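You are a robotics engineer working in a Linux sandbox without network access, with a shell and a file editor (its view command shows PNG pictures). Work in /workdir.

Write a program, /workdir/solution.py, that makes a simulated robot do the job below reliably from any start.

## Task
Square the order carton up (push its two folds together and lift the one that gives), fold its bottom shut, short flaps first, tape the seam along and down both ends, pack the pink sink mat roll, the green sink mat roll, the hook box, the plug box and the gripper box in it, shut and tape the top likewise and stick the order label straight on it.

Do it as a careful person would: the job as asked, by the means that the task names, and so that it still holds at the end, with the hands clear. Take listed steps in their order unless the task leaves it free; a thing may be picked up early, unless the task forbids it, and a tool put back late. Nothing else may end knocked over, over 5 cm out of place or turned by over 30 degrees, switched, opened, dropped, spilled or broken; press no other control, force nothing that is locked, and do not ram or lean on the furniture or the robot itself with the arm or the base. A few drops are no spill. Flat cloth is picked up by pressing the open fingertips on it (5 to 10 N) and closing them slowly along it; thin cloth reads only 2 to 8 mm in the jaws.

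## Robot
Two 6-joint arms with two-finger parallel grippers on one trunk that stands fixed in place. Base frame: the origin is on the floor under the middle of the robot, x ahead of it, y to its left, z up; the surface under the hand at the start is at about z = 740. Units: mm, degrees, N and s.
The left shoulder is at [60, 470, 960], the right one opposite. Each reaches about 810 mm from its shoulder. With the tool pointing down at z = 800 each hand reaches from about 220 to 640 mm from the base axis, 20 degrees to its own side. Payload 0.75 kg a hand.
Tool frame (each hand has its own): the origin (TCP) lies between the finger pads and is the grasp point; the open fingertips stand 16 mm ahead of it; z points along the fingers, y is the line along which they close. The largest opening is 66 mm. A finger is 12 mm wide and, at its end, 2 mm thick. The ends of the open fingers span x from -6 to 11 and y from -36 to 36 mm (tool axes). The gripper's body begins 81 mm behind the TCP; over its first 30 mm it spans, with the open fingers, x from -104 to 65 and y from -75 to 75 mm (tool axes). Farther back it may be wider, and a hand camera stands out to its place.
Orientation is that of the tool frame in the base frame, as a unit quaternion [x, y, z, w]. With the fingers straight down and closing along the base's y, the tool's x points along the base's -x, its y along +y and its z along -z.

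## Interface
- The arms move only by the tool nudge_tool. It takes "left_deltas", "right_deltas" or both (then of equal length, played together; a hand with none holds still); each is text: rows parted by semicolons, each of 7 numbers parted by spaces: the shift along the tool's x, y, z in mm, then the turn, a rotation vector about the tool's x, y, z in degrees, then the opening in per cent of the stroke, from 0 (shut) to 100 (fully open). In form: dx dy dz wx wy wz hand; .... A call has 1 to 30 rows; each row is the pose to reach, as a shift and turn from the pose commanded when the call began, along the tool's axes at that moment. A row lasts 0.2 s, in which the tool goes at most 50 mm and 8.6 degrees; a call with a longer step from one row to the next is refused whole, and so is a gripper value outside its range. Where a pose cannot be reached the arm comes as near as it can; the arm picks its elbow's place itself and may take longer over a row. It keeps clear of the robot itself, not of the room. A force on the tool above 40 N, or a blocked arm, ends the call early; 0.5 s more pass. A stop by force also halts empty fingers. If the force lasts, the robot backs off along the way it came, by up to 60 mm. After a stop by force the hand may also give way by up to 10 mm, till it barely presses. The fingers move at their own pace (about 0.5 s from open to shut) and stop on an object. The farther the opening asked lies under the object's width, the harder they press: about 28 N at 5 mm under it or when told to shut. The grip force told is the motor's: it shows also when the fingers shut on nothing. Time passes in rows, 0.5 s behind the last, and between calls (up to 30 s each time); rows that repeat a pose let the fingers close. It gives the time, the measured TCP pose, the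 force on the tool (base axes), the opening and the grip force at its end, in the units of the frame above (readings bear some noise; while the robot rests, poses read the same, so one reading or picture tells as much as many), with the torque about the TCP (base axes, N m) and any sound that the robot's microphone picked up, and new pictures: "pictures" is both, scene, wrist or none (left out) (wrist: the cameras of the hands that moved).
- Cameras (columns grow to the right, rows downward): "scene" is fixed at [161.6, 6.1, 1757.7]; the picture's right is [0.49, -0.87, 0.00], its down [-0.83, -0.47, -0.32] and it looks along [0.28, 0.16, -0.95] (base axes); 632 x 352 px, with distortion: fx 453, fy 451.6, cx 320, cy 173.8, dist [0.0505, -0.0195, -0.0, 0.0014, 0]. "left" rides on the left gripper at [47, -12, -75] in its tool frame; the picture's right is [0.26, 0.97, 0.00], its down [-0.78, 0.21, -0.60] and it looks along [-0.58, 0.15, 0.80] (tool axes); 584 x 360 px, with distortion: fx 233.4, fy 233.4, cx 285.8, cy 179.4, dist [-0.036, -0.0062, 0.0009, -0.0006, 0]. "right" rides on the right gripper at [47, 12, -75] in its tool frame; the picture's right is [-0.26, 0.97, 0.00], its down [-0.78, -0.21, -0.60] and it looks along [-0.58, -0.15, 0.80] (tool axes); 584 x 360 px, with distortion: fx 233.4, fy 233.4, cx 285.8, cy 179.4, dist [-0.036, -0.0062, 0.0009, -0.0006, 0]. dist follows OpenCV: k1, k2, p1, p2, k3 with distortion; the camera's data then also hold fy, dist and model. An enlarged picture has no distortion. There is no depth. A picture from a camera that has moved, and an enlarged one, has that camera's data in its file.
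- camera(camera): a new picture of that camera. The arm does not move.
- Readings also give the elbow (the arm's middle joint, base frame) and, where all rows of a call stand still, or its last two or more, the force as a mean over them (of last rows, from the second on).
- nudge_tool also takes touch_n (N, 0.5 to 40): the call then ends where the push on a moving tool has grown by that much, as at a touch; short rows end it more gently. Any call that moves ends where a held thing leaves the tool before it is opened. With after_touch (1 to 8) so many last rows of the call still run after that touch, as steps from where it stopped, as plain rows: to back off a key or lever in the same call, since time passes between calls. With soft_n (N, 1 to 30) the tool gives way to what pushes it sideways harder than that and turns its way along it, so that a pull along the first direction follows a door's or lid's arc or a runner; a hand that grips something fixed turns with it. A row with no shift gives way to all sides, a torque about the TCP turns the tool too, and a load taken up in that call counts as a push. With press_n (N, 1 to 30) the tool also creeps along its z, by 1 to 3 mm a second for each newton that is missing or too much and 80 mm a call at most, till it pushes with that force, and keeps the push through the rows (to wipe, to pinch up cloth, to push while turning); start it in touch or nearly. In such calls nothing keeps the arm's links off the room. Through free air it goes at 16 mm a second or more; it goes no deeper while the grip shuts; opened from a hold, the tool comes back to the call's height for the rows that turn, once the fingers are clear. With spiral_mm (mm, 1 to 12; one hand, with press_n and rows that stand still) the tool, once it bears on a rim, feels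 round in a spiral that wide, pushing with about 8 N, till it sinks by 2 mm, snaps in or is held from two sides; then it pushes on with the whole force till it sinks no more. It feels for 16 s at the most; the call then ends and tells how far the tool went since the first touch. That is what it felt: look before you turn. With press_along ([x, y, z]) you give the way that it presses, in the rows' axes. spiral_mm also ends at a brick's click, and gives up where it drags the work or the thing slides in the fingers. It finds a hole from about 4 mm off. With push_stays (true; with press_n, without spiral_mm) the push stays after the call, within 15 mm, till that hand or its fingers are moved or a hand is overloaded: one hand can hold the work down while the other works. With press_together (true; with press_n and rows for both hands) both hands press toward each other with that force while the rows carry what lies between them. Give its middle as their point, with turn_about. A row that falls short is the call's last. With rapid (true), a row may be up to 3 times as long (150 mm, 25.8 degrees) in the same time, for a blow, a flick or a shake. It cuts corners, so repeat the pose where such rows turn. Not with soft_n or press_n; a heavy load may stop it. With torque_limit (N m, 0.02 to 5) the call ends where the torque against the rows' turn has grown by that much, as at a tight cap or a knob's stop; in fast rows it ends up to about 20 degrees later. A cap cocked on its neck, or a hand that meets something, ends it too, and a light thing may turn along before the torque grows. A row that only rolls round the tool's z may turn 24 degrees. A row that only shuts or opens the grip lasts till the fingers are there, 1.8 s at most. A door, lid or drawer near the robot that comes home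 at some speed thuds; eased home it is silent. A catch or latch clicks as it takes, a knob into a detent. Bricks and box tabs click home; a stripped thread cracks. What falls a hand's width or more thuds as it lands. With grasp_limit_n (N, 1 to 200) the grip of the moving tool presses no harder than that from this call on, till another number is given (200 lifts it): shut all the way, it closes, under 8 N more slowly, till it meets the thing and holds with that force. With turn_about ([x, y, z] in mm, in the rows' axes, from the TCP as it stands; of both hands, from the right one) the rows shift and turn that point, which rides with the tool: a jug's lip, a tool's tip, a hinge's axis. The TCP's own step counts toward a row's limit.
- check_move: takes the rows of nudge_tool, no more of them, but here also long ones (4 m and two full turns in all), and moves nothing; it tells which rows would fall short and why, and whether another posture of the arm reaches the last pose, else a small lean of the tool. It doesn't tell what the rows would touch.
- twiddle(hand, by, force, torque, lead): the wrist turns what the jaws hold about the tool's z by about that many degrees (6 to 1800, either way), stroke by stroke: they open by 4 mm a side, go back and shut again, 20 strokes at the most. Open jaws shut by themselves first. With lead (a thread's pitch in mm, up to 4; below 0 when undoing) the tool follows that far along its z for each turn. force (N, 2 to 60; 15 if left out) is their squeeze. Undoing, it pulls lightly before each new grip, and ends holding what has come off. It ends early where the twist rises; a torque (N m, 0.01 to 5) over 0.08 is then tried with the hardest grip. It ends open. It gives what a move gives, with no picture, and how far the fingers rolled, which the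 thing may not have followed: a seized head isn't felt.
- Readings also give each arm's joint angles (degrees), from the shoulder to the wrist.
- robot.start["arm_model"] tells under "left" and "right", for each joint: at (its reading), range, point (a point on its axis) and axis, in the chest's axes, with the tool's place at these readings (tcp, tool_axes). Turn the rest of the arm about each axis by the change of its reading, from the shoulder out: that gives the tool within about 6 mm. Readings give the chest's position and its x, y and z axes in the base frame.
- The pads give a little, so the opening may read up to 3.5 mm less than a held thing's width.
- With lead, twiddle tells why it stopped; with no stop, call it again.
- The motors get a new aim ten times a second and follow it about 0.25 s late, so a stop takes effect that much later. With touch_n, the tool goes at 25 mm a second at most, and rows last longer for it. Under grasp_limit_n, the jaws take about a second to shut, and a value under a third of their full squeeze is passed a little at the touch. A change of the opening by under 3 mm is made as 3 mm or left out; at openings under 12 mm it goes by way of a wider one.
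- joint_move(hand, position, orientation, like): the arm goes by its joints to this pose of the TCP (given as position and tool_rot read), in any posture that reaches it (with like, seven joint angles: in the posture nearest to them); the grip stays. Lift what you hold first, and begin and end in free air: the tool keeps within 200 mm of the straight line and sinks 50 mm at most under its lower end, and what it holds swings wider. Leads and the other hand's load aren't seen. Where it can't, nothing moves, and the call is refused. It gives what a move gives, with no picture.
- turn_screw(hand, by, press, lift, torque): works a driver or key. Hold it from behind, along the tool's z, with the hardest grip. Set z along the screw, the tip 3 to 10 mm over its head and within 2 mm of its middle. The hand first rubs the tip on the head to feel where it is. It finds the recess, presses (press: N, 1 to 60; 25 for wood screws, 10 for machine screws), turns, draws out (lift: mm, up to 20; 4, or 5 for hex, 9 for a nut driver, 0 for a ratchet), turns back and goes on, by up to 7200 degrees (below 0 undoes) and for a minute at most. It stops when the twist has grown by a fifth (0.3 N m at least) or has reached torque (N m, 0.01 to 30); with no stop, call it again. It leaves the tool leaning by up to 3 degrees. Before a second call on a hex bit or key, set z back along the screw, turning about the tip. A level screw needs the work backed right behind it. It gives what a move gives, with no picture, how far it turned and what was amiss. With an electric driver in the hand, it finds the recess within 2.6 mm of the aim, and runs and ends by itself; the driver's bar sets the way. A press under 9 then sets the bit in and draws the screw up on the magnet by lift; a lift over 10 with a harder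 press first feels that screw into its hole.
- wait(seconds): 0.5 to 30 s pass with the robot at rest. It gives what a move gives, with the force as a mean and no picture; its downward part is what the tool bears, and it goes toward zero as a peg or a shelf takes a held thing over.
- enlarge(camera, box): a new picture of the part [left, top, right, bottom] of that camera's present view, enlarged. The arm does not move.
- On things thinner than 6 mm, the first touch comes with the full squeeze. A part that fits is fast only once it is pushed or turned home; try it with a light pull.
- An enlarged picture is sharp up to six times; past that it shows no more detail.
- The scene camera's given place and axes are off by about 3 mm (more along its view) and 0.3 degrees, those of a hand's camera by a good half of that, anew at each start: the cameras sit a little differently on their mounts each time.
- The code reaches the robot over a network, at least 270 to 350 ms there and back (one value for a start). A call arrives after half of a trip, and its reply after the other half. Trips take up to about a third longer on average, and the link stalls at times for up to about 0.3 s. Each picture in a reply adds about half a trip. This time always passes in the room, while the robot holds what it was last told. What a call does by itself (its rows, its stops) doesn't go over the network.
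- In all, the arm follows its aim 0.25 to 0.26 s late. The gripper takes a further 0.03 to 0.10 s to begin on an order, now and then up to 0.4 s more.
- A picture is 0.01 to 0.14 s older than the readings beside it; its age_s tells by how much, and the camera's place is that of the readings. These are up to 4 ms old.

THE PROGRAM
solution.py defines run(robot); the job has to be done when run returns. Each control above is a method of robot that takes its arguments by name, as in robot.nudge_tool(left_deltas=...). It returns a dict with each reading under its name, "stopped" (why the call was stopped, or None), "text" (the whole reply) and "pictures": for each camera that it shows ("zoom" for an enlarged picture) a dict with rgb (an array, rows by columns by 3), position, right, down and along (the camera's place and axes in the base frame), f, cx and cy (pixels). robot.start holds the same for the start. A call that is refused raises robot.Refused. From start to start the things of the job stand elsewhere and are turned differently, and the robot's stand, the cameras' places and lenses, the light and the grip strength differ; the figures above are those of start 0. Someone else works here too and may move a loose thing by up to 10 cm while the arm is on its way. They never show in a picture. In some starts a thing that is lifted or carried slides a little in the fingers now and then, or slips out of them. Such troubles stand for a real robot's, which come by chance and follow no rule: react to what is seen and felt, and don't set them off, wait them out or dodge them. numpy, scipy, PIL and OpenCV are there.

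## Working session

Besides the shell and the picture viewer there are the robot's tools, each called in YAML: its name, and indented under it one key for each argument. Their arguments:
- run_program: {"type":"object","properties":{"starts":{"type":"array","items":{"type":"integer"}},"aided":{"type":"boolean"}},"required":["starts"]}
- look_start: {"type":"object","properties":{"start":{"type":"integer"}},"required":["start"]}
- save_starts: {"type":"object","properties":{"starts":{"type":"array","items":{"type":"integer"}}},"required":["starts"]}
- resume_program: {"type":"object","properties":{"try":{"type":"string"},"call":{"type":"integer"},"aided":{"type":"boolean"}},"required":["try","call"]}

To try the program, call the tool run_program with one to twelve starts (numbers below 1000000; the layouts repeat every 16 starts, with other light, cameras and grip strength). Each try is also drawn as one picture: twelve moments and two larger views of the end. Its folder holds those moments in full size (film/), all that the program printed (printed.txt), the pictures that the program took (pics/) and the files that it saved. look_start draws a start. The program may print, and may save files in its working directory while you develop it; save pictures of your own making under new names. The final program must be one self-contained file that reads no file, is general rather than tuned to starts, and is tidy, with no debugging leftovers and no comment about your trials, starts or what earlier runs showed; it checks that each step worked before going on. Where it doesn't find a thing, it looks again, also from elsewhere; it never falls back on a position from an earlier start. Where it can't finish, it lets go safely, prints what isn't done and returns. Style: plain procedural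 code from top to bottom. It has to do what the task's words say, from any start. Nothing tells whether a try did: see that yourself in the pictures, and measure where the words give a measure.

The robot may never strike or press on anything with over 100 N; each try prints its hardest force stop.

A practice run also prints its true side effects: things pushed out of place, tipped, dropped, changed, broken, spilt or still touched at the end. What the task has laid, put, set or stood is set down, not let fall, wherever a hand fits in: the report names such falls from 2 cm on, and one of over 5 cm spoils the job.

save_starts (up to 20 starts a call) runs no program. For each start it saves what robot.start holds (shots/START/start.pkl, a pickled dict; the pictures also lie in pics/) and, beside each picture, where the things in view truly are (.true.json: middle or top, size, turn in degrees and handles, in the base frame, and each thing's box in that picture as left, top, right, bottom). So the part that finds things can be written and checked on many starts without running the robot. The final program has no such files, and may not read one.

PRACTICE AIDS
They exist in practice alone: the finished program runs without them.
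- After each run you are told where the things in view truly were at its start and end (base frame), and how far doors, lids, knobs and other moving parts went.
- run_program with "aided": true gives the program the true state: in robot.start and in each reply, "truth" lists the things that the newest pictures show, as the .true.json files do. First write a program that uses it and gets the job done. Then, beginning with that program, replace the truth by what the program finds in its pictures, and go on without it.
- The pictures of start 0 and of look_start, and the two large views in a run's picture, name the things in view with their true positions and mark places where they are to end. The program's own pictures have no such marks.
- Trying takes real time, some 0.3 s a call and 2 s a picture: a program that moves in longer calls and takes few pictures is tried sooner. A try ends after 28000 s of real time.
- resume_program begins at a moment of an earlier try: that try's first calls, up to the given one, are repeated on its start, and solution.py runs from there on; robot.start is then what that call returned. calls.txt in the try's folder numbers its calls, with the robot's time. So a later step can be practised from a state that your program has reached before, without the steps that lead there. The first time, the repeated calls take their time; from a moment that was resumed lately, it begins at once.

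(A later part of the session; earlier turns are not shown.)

View /workdir/pics/m.png

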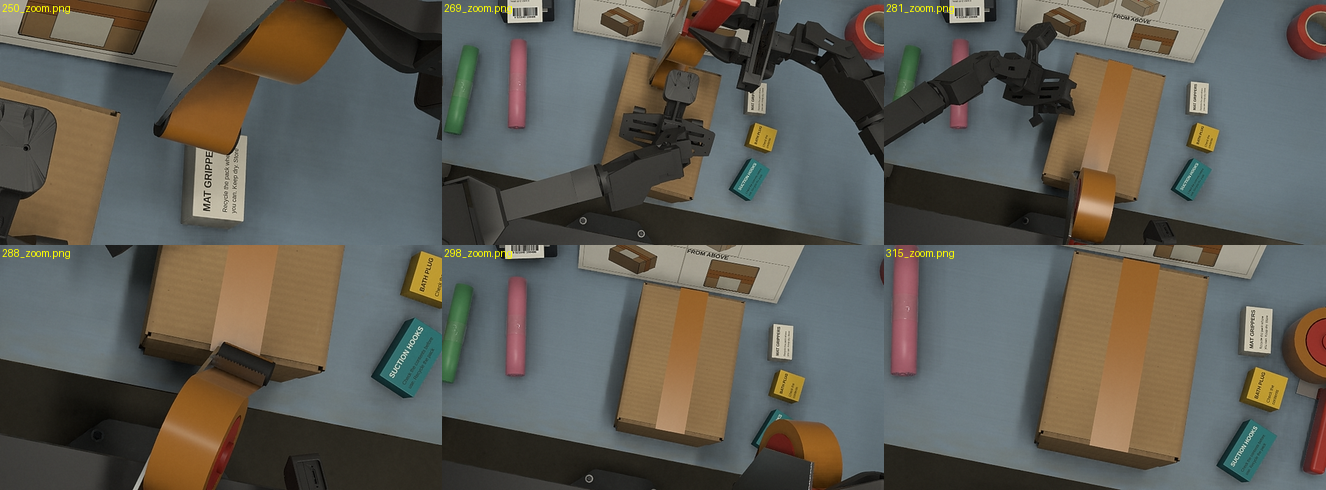

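```bash
cd /workdir; cat dev/parts; wc -l dev/*.py; cat dev/core.py
```

```text
core see carton calib things open_up close tape
    58 dev/aid.py
    25 dev/base0.py
    56 dev/cal1.py
    37 dev/cal2.py
    13 dev/cal3.py
     5 dev/cal4.py
    16 dev/cal5.py
    52 dev/calib.py
    74 dev/carton.py
   129 dev/close.py
   309 dev/core.py
    36 dev/design.py
   104 dev/dry.py
    17 dev/e1.py
    24 dev/e10.py
    17 dev/e11.py
    15 dev/e12.py
    15 dev/e13.py
    17 dev/e14.py
    14 dev/e15.py
    23 dev/e16.py
    17 dev/e17.py
    22 dev/e18.py
    22 dev/e19.py
    26 dev/e2.py
     3 dev/e20.py
    16 dev/e21.py
     3 dev/e22.py
    12 dev/e23.py
    16 dev/e24.py
    11 dev/e25.py
     9 dev/e26.py
    17 dev/e27.py
     9 dev/e28.py
     7 dev/e29.py
    10 dev/e3.py
    24 dev/e30.py
     7 dev/e31.py
     3 dev/e32.py
    35 dev/e33.py
     3 dev/e34.py
     3 dev/e35.py
     6 dev/e36.py
    30 dev/e4.py
    23 dev/e5.py
    21 dev/e6.py
    34 dev/e7.py
    19 dev/e8.py
    18 dev/e9.py
    20 dev/f1.py
    34 dev/fit1.py
    43 dev/fit2.py
    20 dev/fit3.py
    10 dev/flap.py
    27 dev/gun.py
    16 dev/kin.py
   202 dev/lib.py
    57 dev/model.py
    17 dev/off.py
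   199 dev/open_up.py
    25 dev/ortho.py
    20 dev/pnp.py
   196 dev/see.py
    52 dev/shut.py
   131 dev/tape.py
    90 dev/things.py
     7 dev/v1.py
    11 dev/v2.py
     6 dev/v3.py
    13 dev/v4.py
    23 dev/v5.py
    21 dev/v6.py
    11 dev/v7.py
  2733 total
import re

import cv2
import numpy as np
from scipy.spatial.transform import Rotation

X, Y, Z = np.eye(3)
HANDS = ('left', 'right')
SIDE = {'left': 1, 'right': -1}
S = {}  # the robot, its latest reply, what each hand was told and what is known of the carton


class Trouble(Exception):
    """A step did not work."""


def require(condition, trouble):
    if not condition:
        raise Trouble(trouble)


# ---------------------------------------------------------------- geometry

def A(*v):
    return np.array(v[0] if len(v) == 1 else v, float)


def norm(v):
    return float(np.linalg.norm(v))


def unit(v):
    return A(v) / norm(v)


def sin(deg):
    return np.sin(np.radians(deg))


def cos(deg):
    return np.cos(np.radians(deg))


def spin(vector):
    return Rotation.from_rotvec(np.radians(vector)).as_matrix()


def turn(axis, deg):
    return spin(unit(axis) * deg)


def rotvec(R):
    return np.degrees(Rotation.from_matrix(R).as_rotvec())


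def frame(z, x):
    """Tool axes with the fingers along z and the camera side towards x."""
    z = unit(z)
    x = unit(A(x) - (A(x) @ z) * z)
    return np.column_stack([x, np.cross(z, x), z])


def between(a, b, t):
    return a[0] + (b[0] - a[0]) * t, a[1] @ spin(rotvec(a[1].T @ b[1]) * t)


def apart(a, b):
    """Shift and turn from pose b to pose a, in base axes."""
    return np.r_[a[0] - b[0], rotvec(a[1] @ b[1].T)]


def shifted(p, d):
    return p[0] + d[:3], spin(d[3:]) @ p[1]


def wrap(deg, period=360):
    return (deg + period / 2) % period - period / 2


def limited(v, most):
    return v * min(1, most / max(norm(v), 1e-9))


# ---------------------------------------------------------------- the arms

# Degrees of sag per metre of lever (elbow, wrist, TCP) and of friction, for each joint.
SAG = A([[0, 0, 0], [3.0, -1.0, 1.0], [0, 3.7, 0.2], [0, 0, 1.5], [0, 0, 2.0], [0, 0, 0]])
SAG_AT_REST = A(0, -0.7, 0.6, 0, 0, 0)
FRICTION = A(0.27, 0.58, 0.52, 0.28, 0.19, 0.37)
YIELD = A(1.1, 0.24, 0.33, 0.75, 1.5, 5.0)  # degrees per N m
UPPER_ARM, FOREARM, WRIST = 305.9, 300.0, 199.7


def reach(hand, p, R):
    """How far the wrist stands from the shoulder."""
    return norm(p - WRIST * R[:, 2] - S['shoulder'][hand])


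def arm(hand, p, R):
    """Joint angles, joint axes and points on these axes for a tool pose."""
    shoulder, wrist = S['shoulder'][hand], p - WRIST * R[:, 2]
    v = wrist - shoulder
    d = min(norm(v), UPPER_ARM + FOREARM - 1)
    waist = np.arctan2(v[1], v[0])
    out, side = A(np.cos(waist), np.sin(waist), 0), A(-np.sin(waist), np.cos(waist), 0)
    upper = np.arctan2(v @ out, v[2]) - np.arccos((UPPER_ARM ** 2 + d * d - FOREARM ** 2) / (2 * UPPER_ARM * d))
    elbow = shoulder + UPPER_ARM * (np.sin(upper) * out + np.cos(upper) * Z)
    fore = unit(wrist - elbow)
    F = np.column_stack([np.cross(side, fore), side, fore])
    M = F.T @ R
    roll, pitch = np.arctan2(M[1, 2], M[0, 2]), np.arccos(np.clip(M[2, 2], -1, 1))
    q = np.degrees([waist, upper, np.arctan2(fore @ out, fore[2]) - upper, roll, pitch, np.arctan2(M[2, 1], -M[2, 0])])
    axes = A(Z, side, side, fore, F @ A(-np.sin(roll), np.cos(roll), 0), R[:, 2])
    return q, axes, A(shoulder, shoulder, elbow, wrist, wrist, wrist)


def tool_at(hand, q):
    upper = turn(Z, q[0]) @ turn(Y, q[1])
    fore = upper @ turn(Y, q[2])
    R = fore @ turn(Z, q[3]) @ turn(Y, q[4]) @ turn(Z, q[5])
    return S['shoulder'][hand] + UPPER_ARM * upper[:, 2] + FOREARM * fore[:, 2] + WRIST * R[:, 2], R


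def sway(hand, p, R):
    """The tool's shift and turn for one degree of each joint."""
    _, axes, points = arm(hand, p, R)
    return np.vstack([np.radians(np.cross(axes, p - points)).T, axes.T])


def lead(hand, p, R, heading):
    """How far the command has to lie off a pose to make up for sag, friction, joint errors and loads."""
    _, axes, points = arm(hand, p, R)
    levers = A([[np.cross(m - o, Z) @ a for m in (points[2], points[3], p)] for a, o in zip(axes, points)])
    dq = (SAG * levers).sum(1) / 1000 + SAG_AT_REST + FRICTION * heading - S['errors'][hand][:6]
    for push, point in S['loads'][hand].values():
        dq -= YIELD * (np.cross(p + R @ point - points, push) * axes).sum(1) / 1000
    return sway(hand, p, R) @ dq


def reading(hand):
    return A(S['reply'][hand + '_position']), Rotation.from_quat(S['reply'][hand + '_tool_rot']).as_matrix()


def pose(hand):
    """Where the tool truly is."""
    read = reading(hand)
    return shifted(read, sway(hand, *read) @ S['errors'][hand][:6])


def force(hand):
    return A(S['reply'][hand + '_force'])


def width(hand):
    return S['reply'][hand + '_gripper_width']


def at(hand, *opening):
    return (*S['aim'][hand], *opening)


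def miss(hand):
    return pose(hand)[0] - S['aim'][hand][0]


def begin(robot):
    S.update(robot=robot, reply=robot.start, heard=[])
    S['shoulder'] = {h: A(robot.start['chest position']) + A(robot.start['arm_model'][h]['point'][1]) for h in HANDS}
    S['errors'] = {'scene': np.zeros(6), 'left': np.zeros(12), 'right': np.zeros(12)}
    S['lens'] = robot.start['pictures']['scene']
    S['aim'] = {h: pose(h) for h in HANDS}
    S['told'] = {h: reading(h) for h in HANDS}
    S['opening'] = {h: 100 for h in HANDS}
    S['loads'] = {h: {} for h in HANDS}
    for key in ('heading', 'trim', 'push'):
        S[key] = {h: np.zeros(6) for h in HANDS}


def reachable(hand, p, R, near):
    """The pose itself, or one close to it if the arm would be stretched or a joint at its stop; `near` are joint angles close by."""
    q = near + wrap(arm(hand, p, R)[0] - near)
    return tool_at(hand, np.clip(q, (-172, -101, 12, -172, 0, -172), (172, 68, 175, 172, 124, 172)))


def curve(hand, a, b):
    """The way from pose a to pose b; the wrist rolls the long way round where its stop is in the way."""
    rolls = np.unwrap([arm(hand, *between(a, b, t))[0][5] for t in np.linspace(0, 1, 9)], period=360)
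    extra = wrap(rolls[-1]) - rolls[-1]
    return lambda t: (between(a, b, t)[0], between(a, b, t)[1] @ turn(Z, extra * t))


def path_rows(ways, step, deg):
    """Cut the hands' ways into rows; all hands pass their waypoints together."""
    rows = {h: [] for h in ways}
    last, opening = {h: S['aim'][h] for h in ways}, dict(S['opening'])
    for k in range(max(map(len, ways.values()))):
        goal = {h: way[min(k, len(way) - 1)] for h, way in ways.items()}
        curves = {h: curve(h, last[h], goal[h]) for h in ways}
        gaps = [10 * apart(c(0.1), c(0)) for c in curves.values()]
        count = int(max(1, *[np.ceil(max(norm(g[:3]) / step, norm(g[3:]) / deg) - 1e-6) for g in gaps]))
        for h in ways:
            opening[h] = goal[h][2] if len(goal[h]) > 2 else opening[h]
            rows[h] += [(*curves[h]((i + 1) / count), opening[h]) for i in range(count)]
        last = goal
    return rows


def send(rows, options):
    """Send commanded poses, 30 rows a call. Tells why the arms stopped, if they did."""
    fine = {h: [] for h in rows}
    last = {h: S['told'][h] for h in rows}
    for k in range(len(next(iter(rows.values())))):
        gaps = [apart(rows[h][k], last[h]) for h in rows]
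        count = int(max(1, *[np.ceil(max(norm(g[:3]) / 48, norm(g[3:]) / 8.4)) for g in gaps]))
        for h in rows:
            fine[h] += [(*between(last[h], rows[h][k], (i + 1) / count), rows[h][k][2]) for i in range(count)]
            last[h] = rows[h][k]
    for first in range(0, len(next(iter(fine.values()))), 30):
        call = dict(options)
        for h in rows:
            p0, R0 = S['told'][h]
            part = fine[h][first:first + 30]
            call[h + '_deltas'] = ';'.join(' '.join('%.3f' % v for v in (*(R0.T @ (p - p0)), *rotvec(R0.T @ R), g))
                                           for p, R, g in part)
            S['told'][h], S['opening'][h] = part[-1][:2], part[-1][2]
        S['reply'] = S['robot'].nudge_tool(**call)
        S['heard'] += re.findall(r'\b(rip|snap|thud)\b', S['reply']['text'])
        if S['reply']['stopped']:
            return S['reply']['stopped']
    return None


def move(step=30, deg=7, hold=0, give=None, fix=0, free=None, options={}, **ways):
    """Take the hands through their waypoints (position, axes[, opening]).

    In free air (give=None) the error left at the end trims the following commands, and is
    corrected up to `fix` times. In touch, at most `give` mm of it are added as a push.
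    """
    rows, told = path_rows(ways, step, deg), {h: [] for h in ways}
    for h in ways:
        if give is None:
            S['push'][h] = np.zeros(6)
        before = arm(h, *pose(h))[0]
        for p, R, g in rows[h]:
            if reach(h, p, R) > 594:
                print('REACH', h, round(reach(h, p, R)))
            q = arm(h, p, R)[0]
            S['heading'][h] = np.clip(S['heading'][h] + wrap(q - before) / 0.15, -1, 1)
            before = q
            command = shifted((p, R), lead(h, p, R, S['heading'][h]) + S['trim'][h] + S['push'][h])
            told[h].append((*reachable(h, *command, q), g))
        told[h] += told[h][-1:] * hold
        S['aim'][h] = rows[h][-1][:2]
    stopped = send(told, options)
    for h in ways:
        error = apart(S['aim'][h], pose(h))
        if stopped:
            print('STOP', stopped)
            S['aim'][h], S['told'][h] = pose(h), reading(h)
            S['push'][h], S['trim'][h] = np.zeros(6), np.zeros(6)
        elif give is None:
            if norm(error[:3]) > 15:
                print('MISS', h, np.round(error), np.round(force(h)), S['reply']['text'][:200])
            S['trim'][h] = S['trim'][h] + np.r_[limited(error[:3], 8), limited(error[3:], 2)]
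        else:
            if free is not None:
                error[:3] -= (error[:3] @ free) * free
            push = S['push'][h] + error
            S['push'][h] = np.r_[limited(push[:3], give), limited(push[3:], give / 8)]
    off = [h for h in ways if norm(miss(h)) > 2]
    if fix and off and not stopped:
        return move(give=give, fix=fix - 1, free=free, **{h: [at(h)] for h in off})
    return not stopped


def go(hand, *way, **how):
    return move(**{hand: way}, **how)


def swing(hand, goal):
    """Waypoints to a pose along which all joints turn evenly."""
    a, b = arm(hand, *S['aim'][hand])[0], arm(hand, *goal[:2])[0]
    return [(*tool_at(hand, q), *goal[2:]) for q in np.linspace(a, b, int(norm(b - a) // 7) + 2)[1:]]


def grip(hand, opening, **options):
    send({hand: [(*S['told'][hand], opening)] * 2}, options)


def bear(hand, push=(0, 0, 0), point=(0, 0, 0)):
    """Have the following moves stand up to this force on the tool."""
    S['loads'][hand]['touch'] = A(push), A(point)


def wait(seconds):
    S['reply'] = S['robot'].wait(seconds=seconds)


def up(w, dz):
    return (w[0] + dz * Z, *w[1:])


def back(w, d):
    return (w[0] - d * w[1][:, 2], *w[1:])


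def tip(point, R, *opening):
    """The pose that has the middle between the fingertips at this point."""
    return (A(point) - 16 * R[:, 2], R, *opening)
```

```bash
cd /workdir; cat dev/see.py dev/carton.py dev/calib.py
```

```text
# ---------------------------------------------------------------- seeing

def project(cam, points):
    d = A(points) - cam['position']
    depth = np.maximum(d @ cam['along'], 1)
    x, y = d @ cam['right'] / depth, d @ cam['down'] / depth
    k1, k2, p1, p2, k3 = cam.get('dist', [0] * 5)
    r2 = np.minimum(x * x + y * y, 4)
    s = 1 + r2 * (k1 + r2 * (k2 + r2 * k3))
    x, y = x * s + 2 * p1 * x * y + p2 * (r2 + 2 * x * x), y * s + p1 * (r2 + 2 * y * y) + 2 * p2 * x * y
    return np.stack([cam['cx'] + cam['f'] * x, cam['cy'] + cam.get('fy', cam['f']) * y], -1)


def rays(cam, pixels):
    K = A([[cam['f'], 0, cam['cx']], [0, cam.get('fy', cam['f']), cam['cy']], [0, 0, 1]])
    xy = cv2.undistortPoints(A(pixels).reshape(-1, 1, 2), K, A(cam.get('dist', [0] * 5))).reshape(-1, 2)
    return xy[:, :1] * cam['right'] + xy[:, 1:] * cam['down'] + cam['along']


def at_height(cam, pixels, z):
    d = rays(cam, pixels)
    return cam['position'] + d * ((z - cam['position'][2]) / d[:, 2])[:, None]


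def moved(cam, d, about):
    R = spin(d[3:])
    return {**cam, 'position': about + d[:3] + R @ (cam['position'] - about),
            **{k: R @ cam[k] for k in ('right', 'down', 'along')}}


def righted(cam, errors):
    """A picture with its camera's true place, given the errors of its mount and of its arm's joints."""
    if cam['name'] == 'scene':
        return moved(cam, errors['scene'], cam['position'])
    (p, R), e = cam['tool'], errors[cam['name']]
    return moved(moved(cam, np.r_[R @ e[6:9], R @ e[9:]], cam['position']), cam['sway'] @ e[:6], p)


def solid(centre, axes, *size):
    return A(centre), axes, A(size) / 2


def robot_solids():
    """The arms as blocks, a little too large: they hide what lies behind them."""
    out = []
    for h in HANDS:
        p, R = pose(h)
        _, _, joints = arm(h, p, R)
        for z, length, wide, thick in ((7, 22, 34, 14), (-15, 22, 48, 25), (-50, 48, 64, 36)):
            out += [solid(p + R @ A(1, s * (width(h) + thick - 4) / 2, z), R, wide, thick, length) for s in (-1, 1)]
        out += [solid(p + R @ A(0, 0, -90), R, 64, 168, 40), solid(p + R @ A(-20, 0, -112), R, 190, 64, 72),
                solid(p + R @ A(0, 0, -170), R, 96, 96, 140)]
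        out += [solid((a + b) / 2, frame(b - a, np.cross(b - a, Z)), 100, 90, norm(b - a) + 70)
                for a, b in (joints[1:3], joints[2:4])]
    return out


def picture(name, point=None, radius=None):
    """A picture from a camera; the scene camera's may be enlarged to show that far round a point."""
    if point is None:
        cam = S['robot'].camera(camera=name)['pictures'][name]
    else:
        lens = S['lens']
        rows, columns = lens['rgb'].shape[:2]
        half = np.minimum(lens['f'] * radius / norm(point - lens['position']), rows / 2) * A(columns / rows, 1)
        middle = np.clip(project(lens, point), half, A(columns, rows) - half)
        box = np.r_[middle - half, middle + half].round().astype(int).tolist()
        cam = S['robot'].enlarge(camera=name, box=box)['pictures']['zoom']
    cam = {**cam, 'name': name, 'robot': robot_solids(), **{k: A(cam[k]) for k in ('position', 'right', 'down', 'along')}}
    if name in HANDS:
        cam.update(tool=reading(name), sway=sway(name, *reading(name)))
    return cam


def view(name, *where):
    """A picture with its camera's true place, in even colours."""
    cam = righted(picture(name, *where), S['errors'])
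    return {**cam, 'rgb': (cam['rgb'] * S['gains'][name]).astype(np.float32)}


def first_hit(cam, pixels, solids):
    """For each pixel, the number of the solid that shows there, or -1."""
    d = rays(cam, pixels)
    nearest, which = np.full(len(d), np.inf), np.full(len(d), -1)
    for k, (centre, axes, half) in enumerate(solids):
        origin, way = (cam['position'] - centre) @ axes, d @ axes + 1e-12
        a, b = (-half - origin) / way, (half - origin) / way
        enters = np.minimum(a, b).max(1)
        hit = (enters < np.maximum(a, b).min(1)) & (enters > 0) & (enters < nearest)
        nearest[hit], which[hit] = enters[hit], k
    return which


def edge_points(solids, spacing):
    """Points along the edges: their solid's number, place and direction in its axes."""
    out = []
    for k, (_, _, half) in enumerate(solids):
        for i in np.flatnonzero(half > 3):
            count = int(max(2, 2 * half[i] // spacing))
            out += [(k, *(half * np.roll([(2 * t + 1) / count - 1, a, b], i)), *np.eye(3)[i])
                    for t in range(count) for a in (-1, 1) for b in (-1, 1)]
    out = A(out)
    return out[:, 0].astype(int), out[:, 1:4], out[:, 4:]


def placed(solids, which, local):
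    centres, axes = A([s[0] for s in solids]), A([s[1] for s in solids])
    return centres[which] + np.einsum('nij,nj->ni', axes[which], local)


def outline(cam, solids, points):
    """The edge points that lie on the outline in this picture, with their pixels and outward normals."""
    which, local, along = points
    pixels = project(cam, placed(solids, which, local))
    tangent = project(cam, placed(solids, which, local + along)) - pixels
    normal = tangent[:, ::-1] * A(1, -1) / (np.linalg.norm(tangent, axis=1, keepdims=True) + 1e-9)
    a, b = (first_hit(cam, pixels + s * normal, solids + cam['robot']) for s in (-0.3, 0.3))
    normal[a < 0] *= -1
    good = ((a < 0) != (b < 0)) & (np.maximum(a, b) < len(solids))
    good &= ((pixels > 4) & (pixels < A(cam['rgb'].shape[1::-1]) - 5)).all(1)
    return np.flatnonzero(good), pixels[good], normal[good]


def sample(image, pixels):
    pixels = pixels.astype(np.float32)
    return cv2.remap(image, pixels[..., 0], pixels[..., 1], cv2.INTER_LINEAR, borderMode=cv2.BORDER_REPLICATE)


def find_edges(rgb, tinted, pixels, normal, span):
    """How far along each normal the thing's colour ends, and whether it clearly does."""
    steps = np.arange(-span - 4, span + 5)
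    line = pixels[:, None] + steps[:, None] * normal[:, None]
    mask, colours = sample(tinted, line), sample(rgb, line)
    drop = (mask[:, :-6] + mask[:, 1:-5] - mask[:, 5:-1] - mask[:, 6:]) / 2
    change = np.linalg.norm(colours[:, 2:] - colours[:, :-2], axis=2)
    score = np.where(drop > 0.45, change[:, 2:-2], 0) * np.exp(-(steps[3:-3] / span) ** 2)
    best, rows = score[:, 1:-1].argmax(1) + 3, np.arange(len(pixels))
    before, peak, after = (change[rows, best + k] for k in (-1, 0, 1))
    shift = np.clip(0.5 * (after - before) / np.maximum(2 * peak - before - after, 1e-6), -1, 1)
    return steps[best + 1] + shift, score[rows, best - 2] > 0


def fit(model, guess, spread, tint, spans=(30, 20, 10, 5, 3), spacing=12):
    """Fit model(x) = (solids, pictures) to the outlines in the pictures.

    Gives x and, for each picture, how many outline points were found in place and how many should show.
    """
    x, spread = A(guess), A(spread)
    solids, cams = model(x)
    points = edge_points(solids, spacing)
    images = [(cam['rgb'].astype(np.float32), tint(cam['rgb']).astype(np.float32)) for cam in cams]
    for span in spans:
        solids, cams = model(x)
        marks = []
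        for cam, image in zip(cams, images):
            chosen, pixels, normal = outline(cam, solids, points)
            offset, clear = find_edges(*image, pixels, normal, span) if len(chosen) else (np.zeros(0), np.zeros(0, bool))
            marks.append((chosen[clear], (pixels + offset[:, None] * normal)[clear], normal[clear], len(chosen)))

        def gaps(x):
            solids, cams = model(x)
            P = placed(solids, *points[:2])
            return [((project(cam, P[k]) - edge) * normal).sum(1) for cam, (k, edge, normal, _) in zip(cams, marks)]

        r = np.concatenate(gaps(x))
        J = np.column_stack([(np.concatenate(gaps(x + 0.01 * d)) - r) / 0.01 for d in np.diag(spread)])
        step = np.zeros(len(x))
        for scale in np.geomspace(span, span / 5, 8):
            weight = 1 / (1 + ((r + J @ step) / scale) ** 2) ** 2 / (span / 2) ** 2
            step = -np.linalg.solve(J.T * weight @ J + np.eye(len(x)), J.T * weight @ r + (x - guess) / spread)
        x = x + step * spread
    return x, A([((abs(g) < 2).sum(), m[3]) for g, m in zip(gaps(x), marks)])


def tinted(hue, within, least, most=1.01, bright=0.1):
    """A test for pixels of about this hue whose saturation lies between two bounds."""
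    def test(rgb):
        smooth = cv2.GaussianBlur(rgb.astype(np.float32) / 255, (0, 0), 0.6)
        h, s, v = cv2.split(cv2.cvtColor(smooth, cv2.COLOR_RGB2HSV))
        return (abs(wrap(h - hue)) <= within) & (s >= least) & (s < most) & (v > bright)
    return test


CARDBOARD = tinted(30, 13, 0.27, 0.75)


def blobs(cam, tint, z):
    """Patches of a colour as rectangles at height z: (centre, long side, short side, yaw), largest first."""
    mask = cv2.morphologyEx(tint(cam['rgb']).astype(np.uint8), cv2.MORPH_OPEN, np.ones((3, 3)))
    out = []
    for rim in cv2.findContours(mask, cv2.RETR_EXTERNAL, cv2.CHAIN_APPROX_SIMPLE)[0]:
        centre, (a, b), yaw = cv2.minAreaRect(at_height(cam, rim, z)[:, :2].astype(np.float32))
        out.append((A(*centre, z), max(a, b), min(a, b), wrap(yaw + 90 * (a < b), 180)))
    return sorted(out, key=lambda blob: -blob[1] * blob[2])


# ---------------------------------------------------------------- the carton

TABLE = 740
LENGTH, WIDTH, FLAP, BOARD = 240, 170, 86, 3.6
LONG_HINGE, SHORT_HINGE = 50.5, 46.5  # from the middle of the walls
FLAT = 2  # the angle between the walls of the flat carton


def carton_solids(centre, axes, shear, ahead, behind):
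    """The carton's panels. The axes run along the long walls, across them and through the tube.

    ahead and behind give the flaps' angles at the tube's two ends (0: in line with the wall,
    90: shut), in the order: short walls at -e and +e, long walls at +t and -t.
    """
    e, t, a = axes.T
    s = cos(shear) * e + sin(shear) * t
    out = []
    for k, (middle, along, length, hinge) in enumerate((
            (-LENGTH / 2 * e, -s, WIDTH, SHORT_HINGE), (LENGTH / 2 * e, s, WIDTH, SHORT_HINGE),
            (WIDTH / 2 * s, -e, LENGTH, LONG_HINGE), (-WIDTH / 2 * s, e, LENGTH, LONG_HINGE))):
        outward = np.cross(along, a)
        middle = centre + middle + BOARD / 2 * outward
        out.append(solid(middle, frame(a, along), length + 1, BOARD, 2 * hinge))
        for end, angle in ((a, ahead[k]), (-a, behind[k])):
            d = cos(angle) * end - sin(angle) * outward
            out.append(solid(middle + hinge * end + FLAP / 2 * d, frame(d, along), length - 6, BOARD, FLAP))
    return out


def lying(x, y, yaw, shear):
    """The carton on a long wall, its bottom flaps towards the robot."""
    centre = A(x, y, TABLE + BOARD + WIDTH / 2 * sin(shear))
    return carton_solids(centre, turn(Z, yaw) @ frame(-X, -Y), shear, [0] * 4, [0] * 4)


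def standing(x, y, yaw, shear, *flaps):
    """The carton with an open end up: on its other end's flaps or, once that is shut, on that."""
    lower = 90 if S['upright'] else 0
    return carton_solids(A(x, y, hinge_height() - SHORT_HINGE), turn(Z, yaw), shear, flaps, [lower] * 4)


def hinge_height():
    return TABLE + (BOARD / 2 if S['upright'] else FLAP) + LONG_HINGE + SHORT_HINGE


def measure(model, guess, spread, hands=()):
    """Fit a model of the carton to new pictures; the hands' cameras help where the scene camera is not enough."""
    cams = [view('scene', A(*guess[:2], 830), 250)] + [view(h) for h in hands]
    for attempt in range(2):
        x, found = fit(lambda x: (model(*x), cams), guess, spread, CARDBOARD, spans=(40, 30, 20, 10, 5, 3))
        LOOK(model, guess, spread, cams, x, found)
        if found[:, 0].sum() > max(25, 0.5 * found[:, 1].sum()):
            S['carton'] = x
            return x
        cams = [view('scene', A(*x[:2], 830), 300)] + [view(h) for h in HANDS]
    raise Trouble('the carton is not as expected')


def place():
    """The middle between the standing carton's short hinges, and the directions of its long and short walls."""
    x, y, yaw, shear = S['carton'][:4]
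    return A(x, y, hinge_height()), turn(Z, yaw) @ X, turn(Z, yaw + shear) @ X


def look(flaps, hands=()):
    measure(standing, np.r_[S['carton'][:4], flaps], (15, 15, 5, 0.3 if S['upright'] else 6) + (10,) * 4, hands)
    return place()


def spot():
    """Where the carton stands to be shut."""
    return A(420 if S['upright'] else 398, -10, 0)


# ---------------------------------------------------------------- calibration

DOWN = frame(-Z, -X)
PARK = {'left': (A(250, 450, 1120), DOWN, 100), 'right': (A(250, -500, 1120), DOWN, 100)}
WORK = A(430, 20, 780)

# Postures of the left arm from which its camera sees the flat carton; the right arm mirrors them.
VIEWS = A([[10, 22, 112, -100, 58, -103], [-35, 47, 53, -38, 60, -100], [-78, 36, 66, 30, 68, -57],
           [-42, 19, 96, 0, 65, 8], [-65, 3, 122, 70, 44, 74], [-9, 48, 50, -23, 101, 121]])


def park(*hands):
    move(step=45, deg=8, **{h: [up(at(h), max(0, 1000 - at(h)[0][2]))] for h in hands})
    move(step=45, deg=8, **{h: swing(h, PARK[h]) for h in hands})


def survey():
    shots = [picture('scene', WORK, 230)]
    for h in HANDS:
        for q in VIEWS * A(SIDE[h], 1, 1, SIDE[h], 1, SIDE[h]):
            go(h, *swing(h, tool_at(h, q)), step=45, deg=8, hold=2)
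            shots.append(picture(h))
        park(h)
    return shots + [picture('scene', WORK, 230)]


def calibrate():
    """Find the errors of the joints' readings and of the cameras' mounts from views of the flat carton."""
    def errors(x):
        return {'scene': x[3:9], 'left': x[9:21], 'right': x[21:]}

    def model(x):
        return lying(*x[:3], FLAT), [righted(cam, errors(x)) for cam in shots]

    spread = np.r_[15, 15, 4, 4, 4, 6, [0.3] * 3, 2 * ([1] * 3 + [2.5] * 3 + [2] * 3 + [0.17] * 3)]
    park(*HANDS)
    for _ in range(3):
        shots = survey()
        for centre, _, _, yaw in blobs(shots[0], CARDBOARD, TABLE + 10)[:1]:
            guess = np.r_[centre[:2], wrap(yaw + 90, 180), np.zeros(30)]
            x, found = fit(model, guess, spread, CARDBOARD, spans=(45, 35, 25, 15, 8, 4, 3, 3))
            T('calib', f1(x), i0(100 * found[:, 0] / (found[:, 1] + 1e-9)))
            if (found[:, 0] >= 0.5 * found[:, 1]).all():
                S['errors'], S['carton'], S['gains'] = errors(x), np.r_[x[:3], FLAT], {}
                S['aim'], S['trim'] = {h: pose(h) for h in HANDS}, {h: np.zeros(6) for h in HANDS}
                for name in S['errors']:
                    board = np.vstack([cam['rgb'][CARDBOARD(cam['rgb'])] for cam in shots if cam['name'] == name])
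                    S['gains'][name] = A(157, 120, 80) / np.median(board, 0)
                return
    raise Trouble('the flat carton was not found')
```

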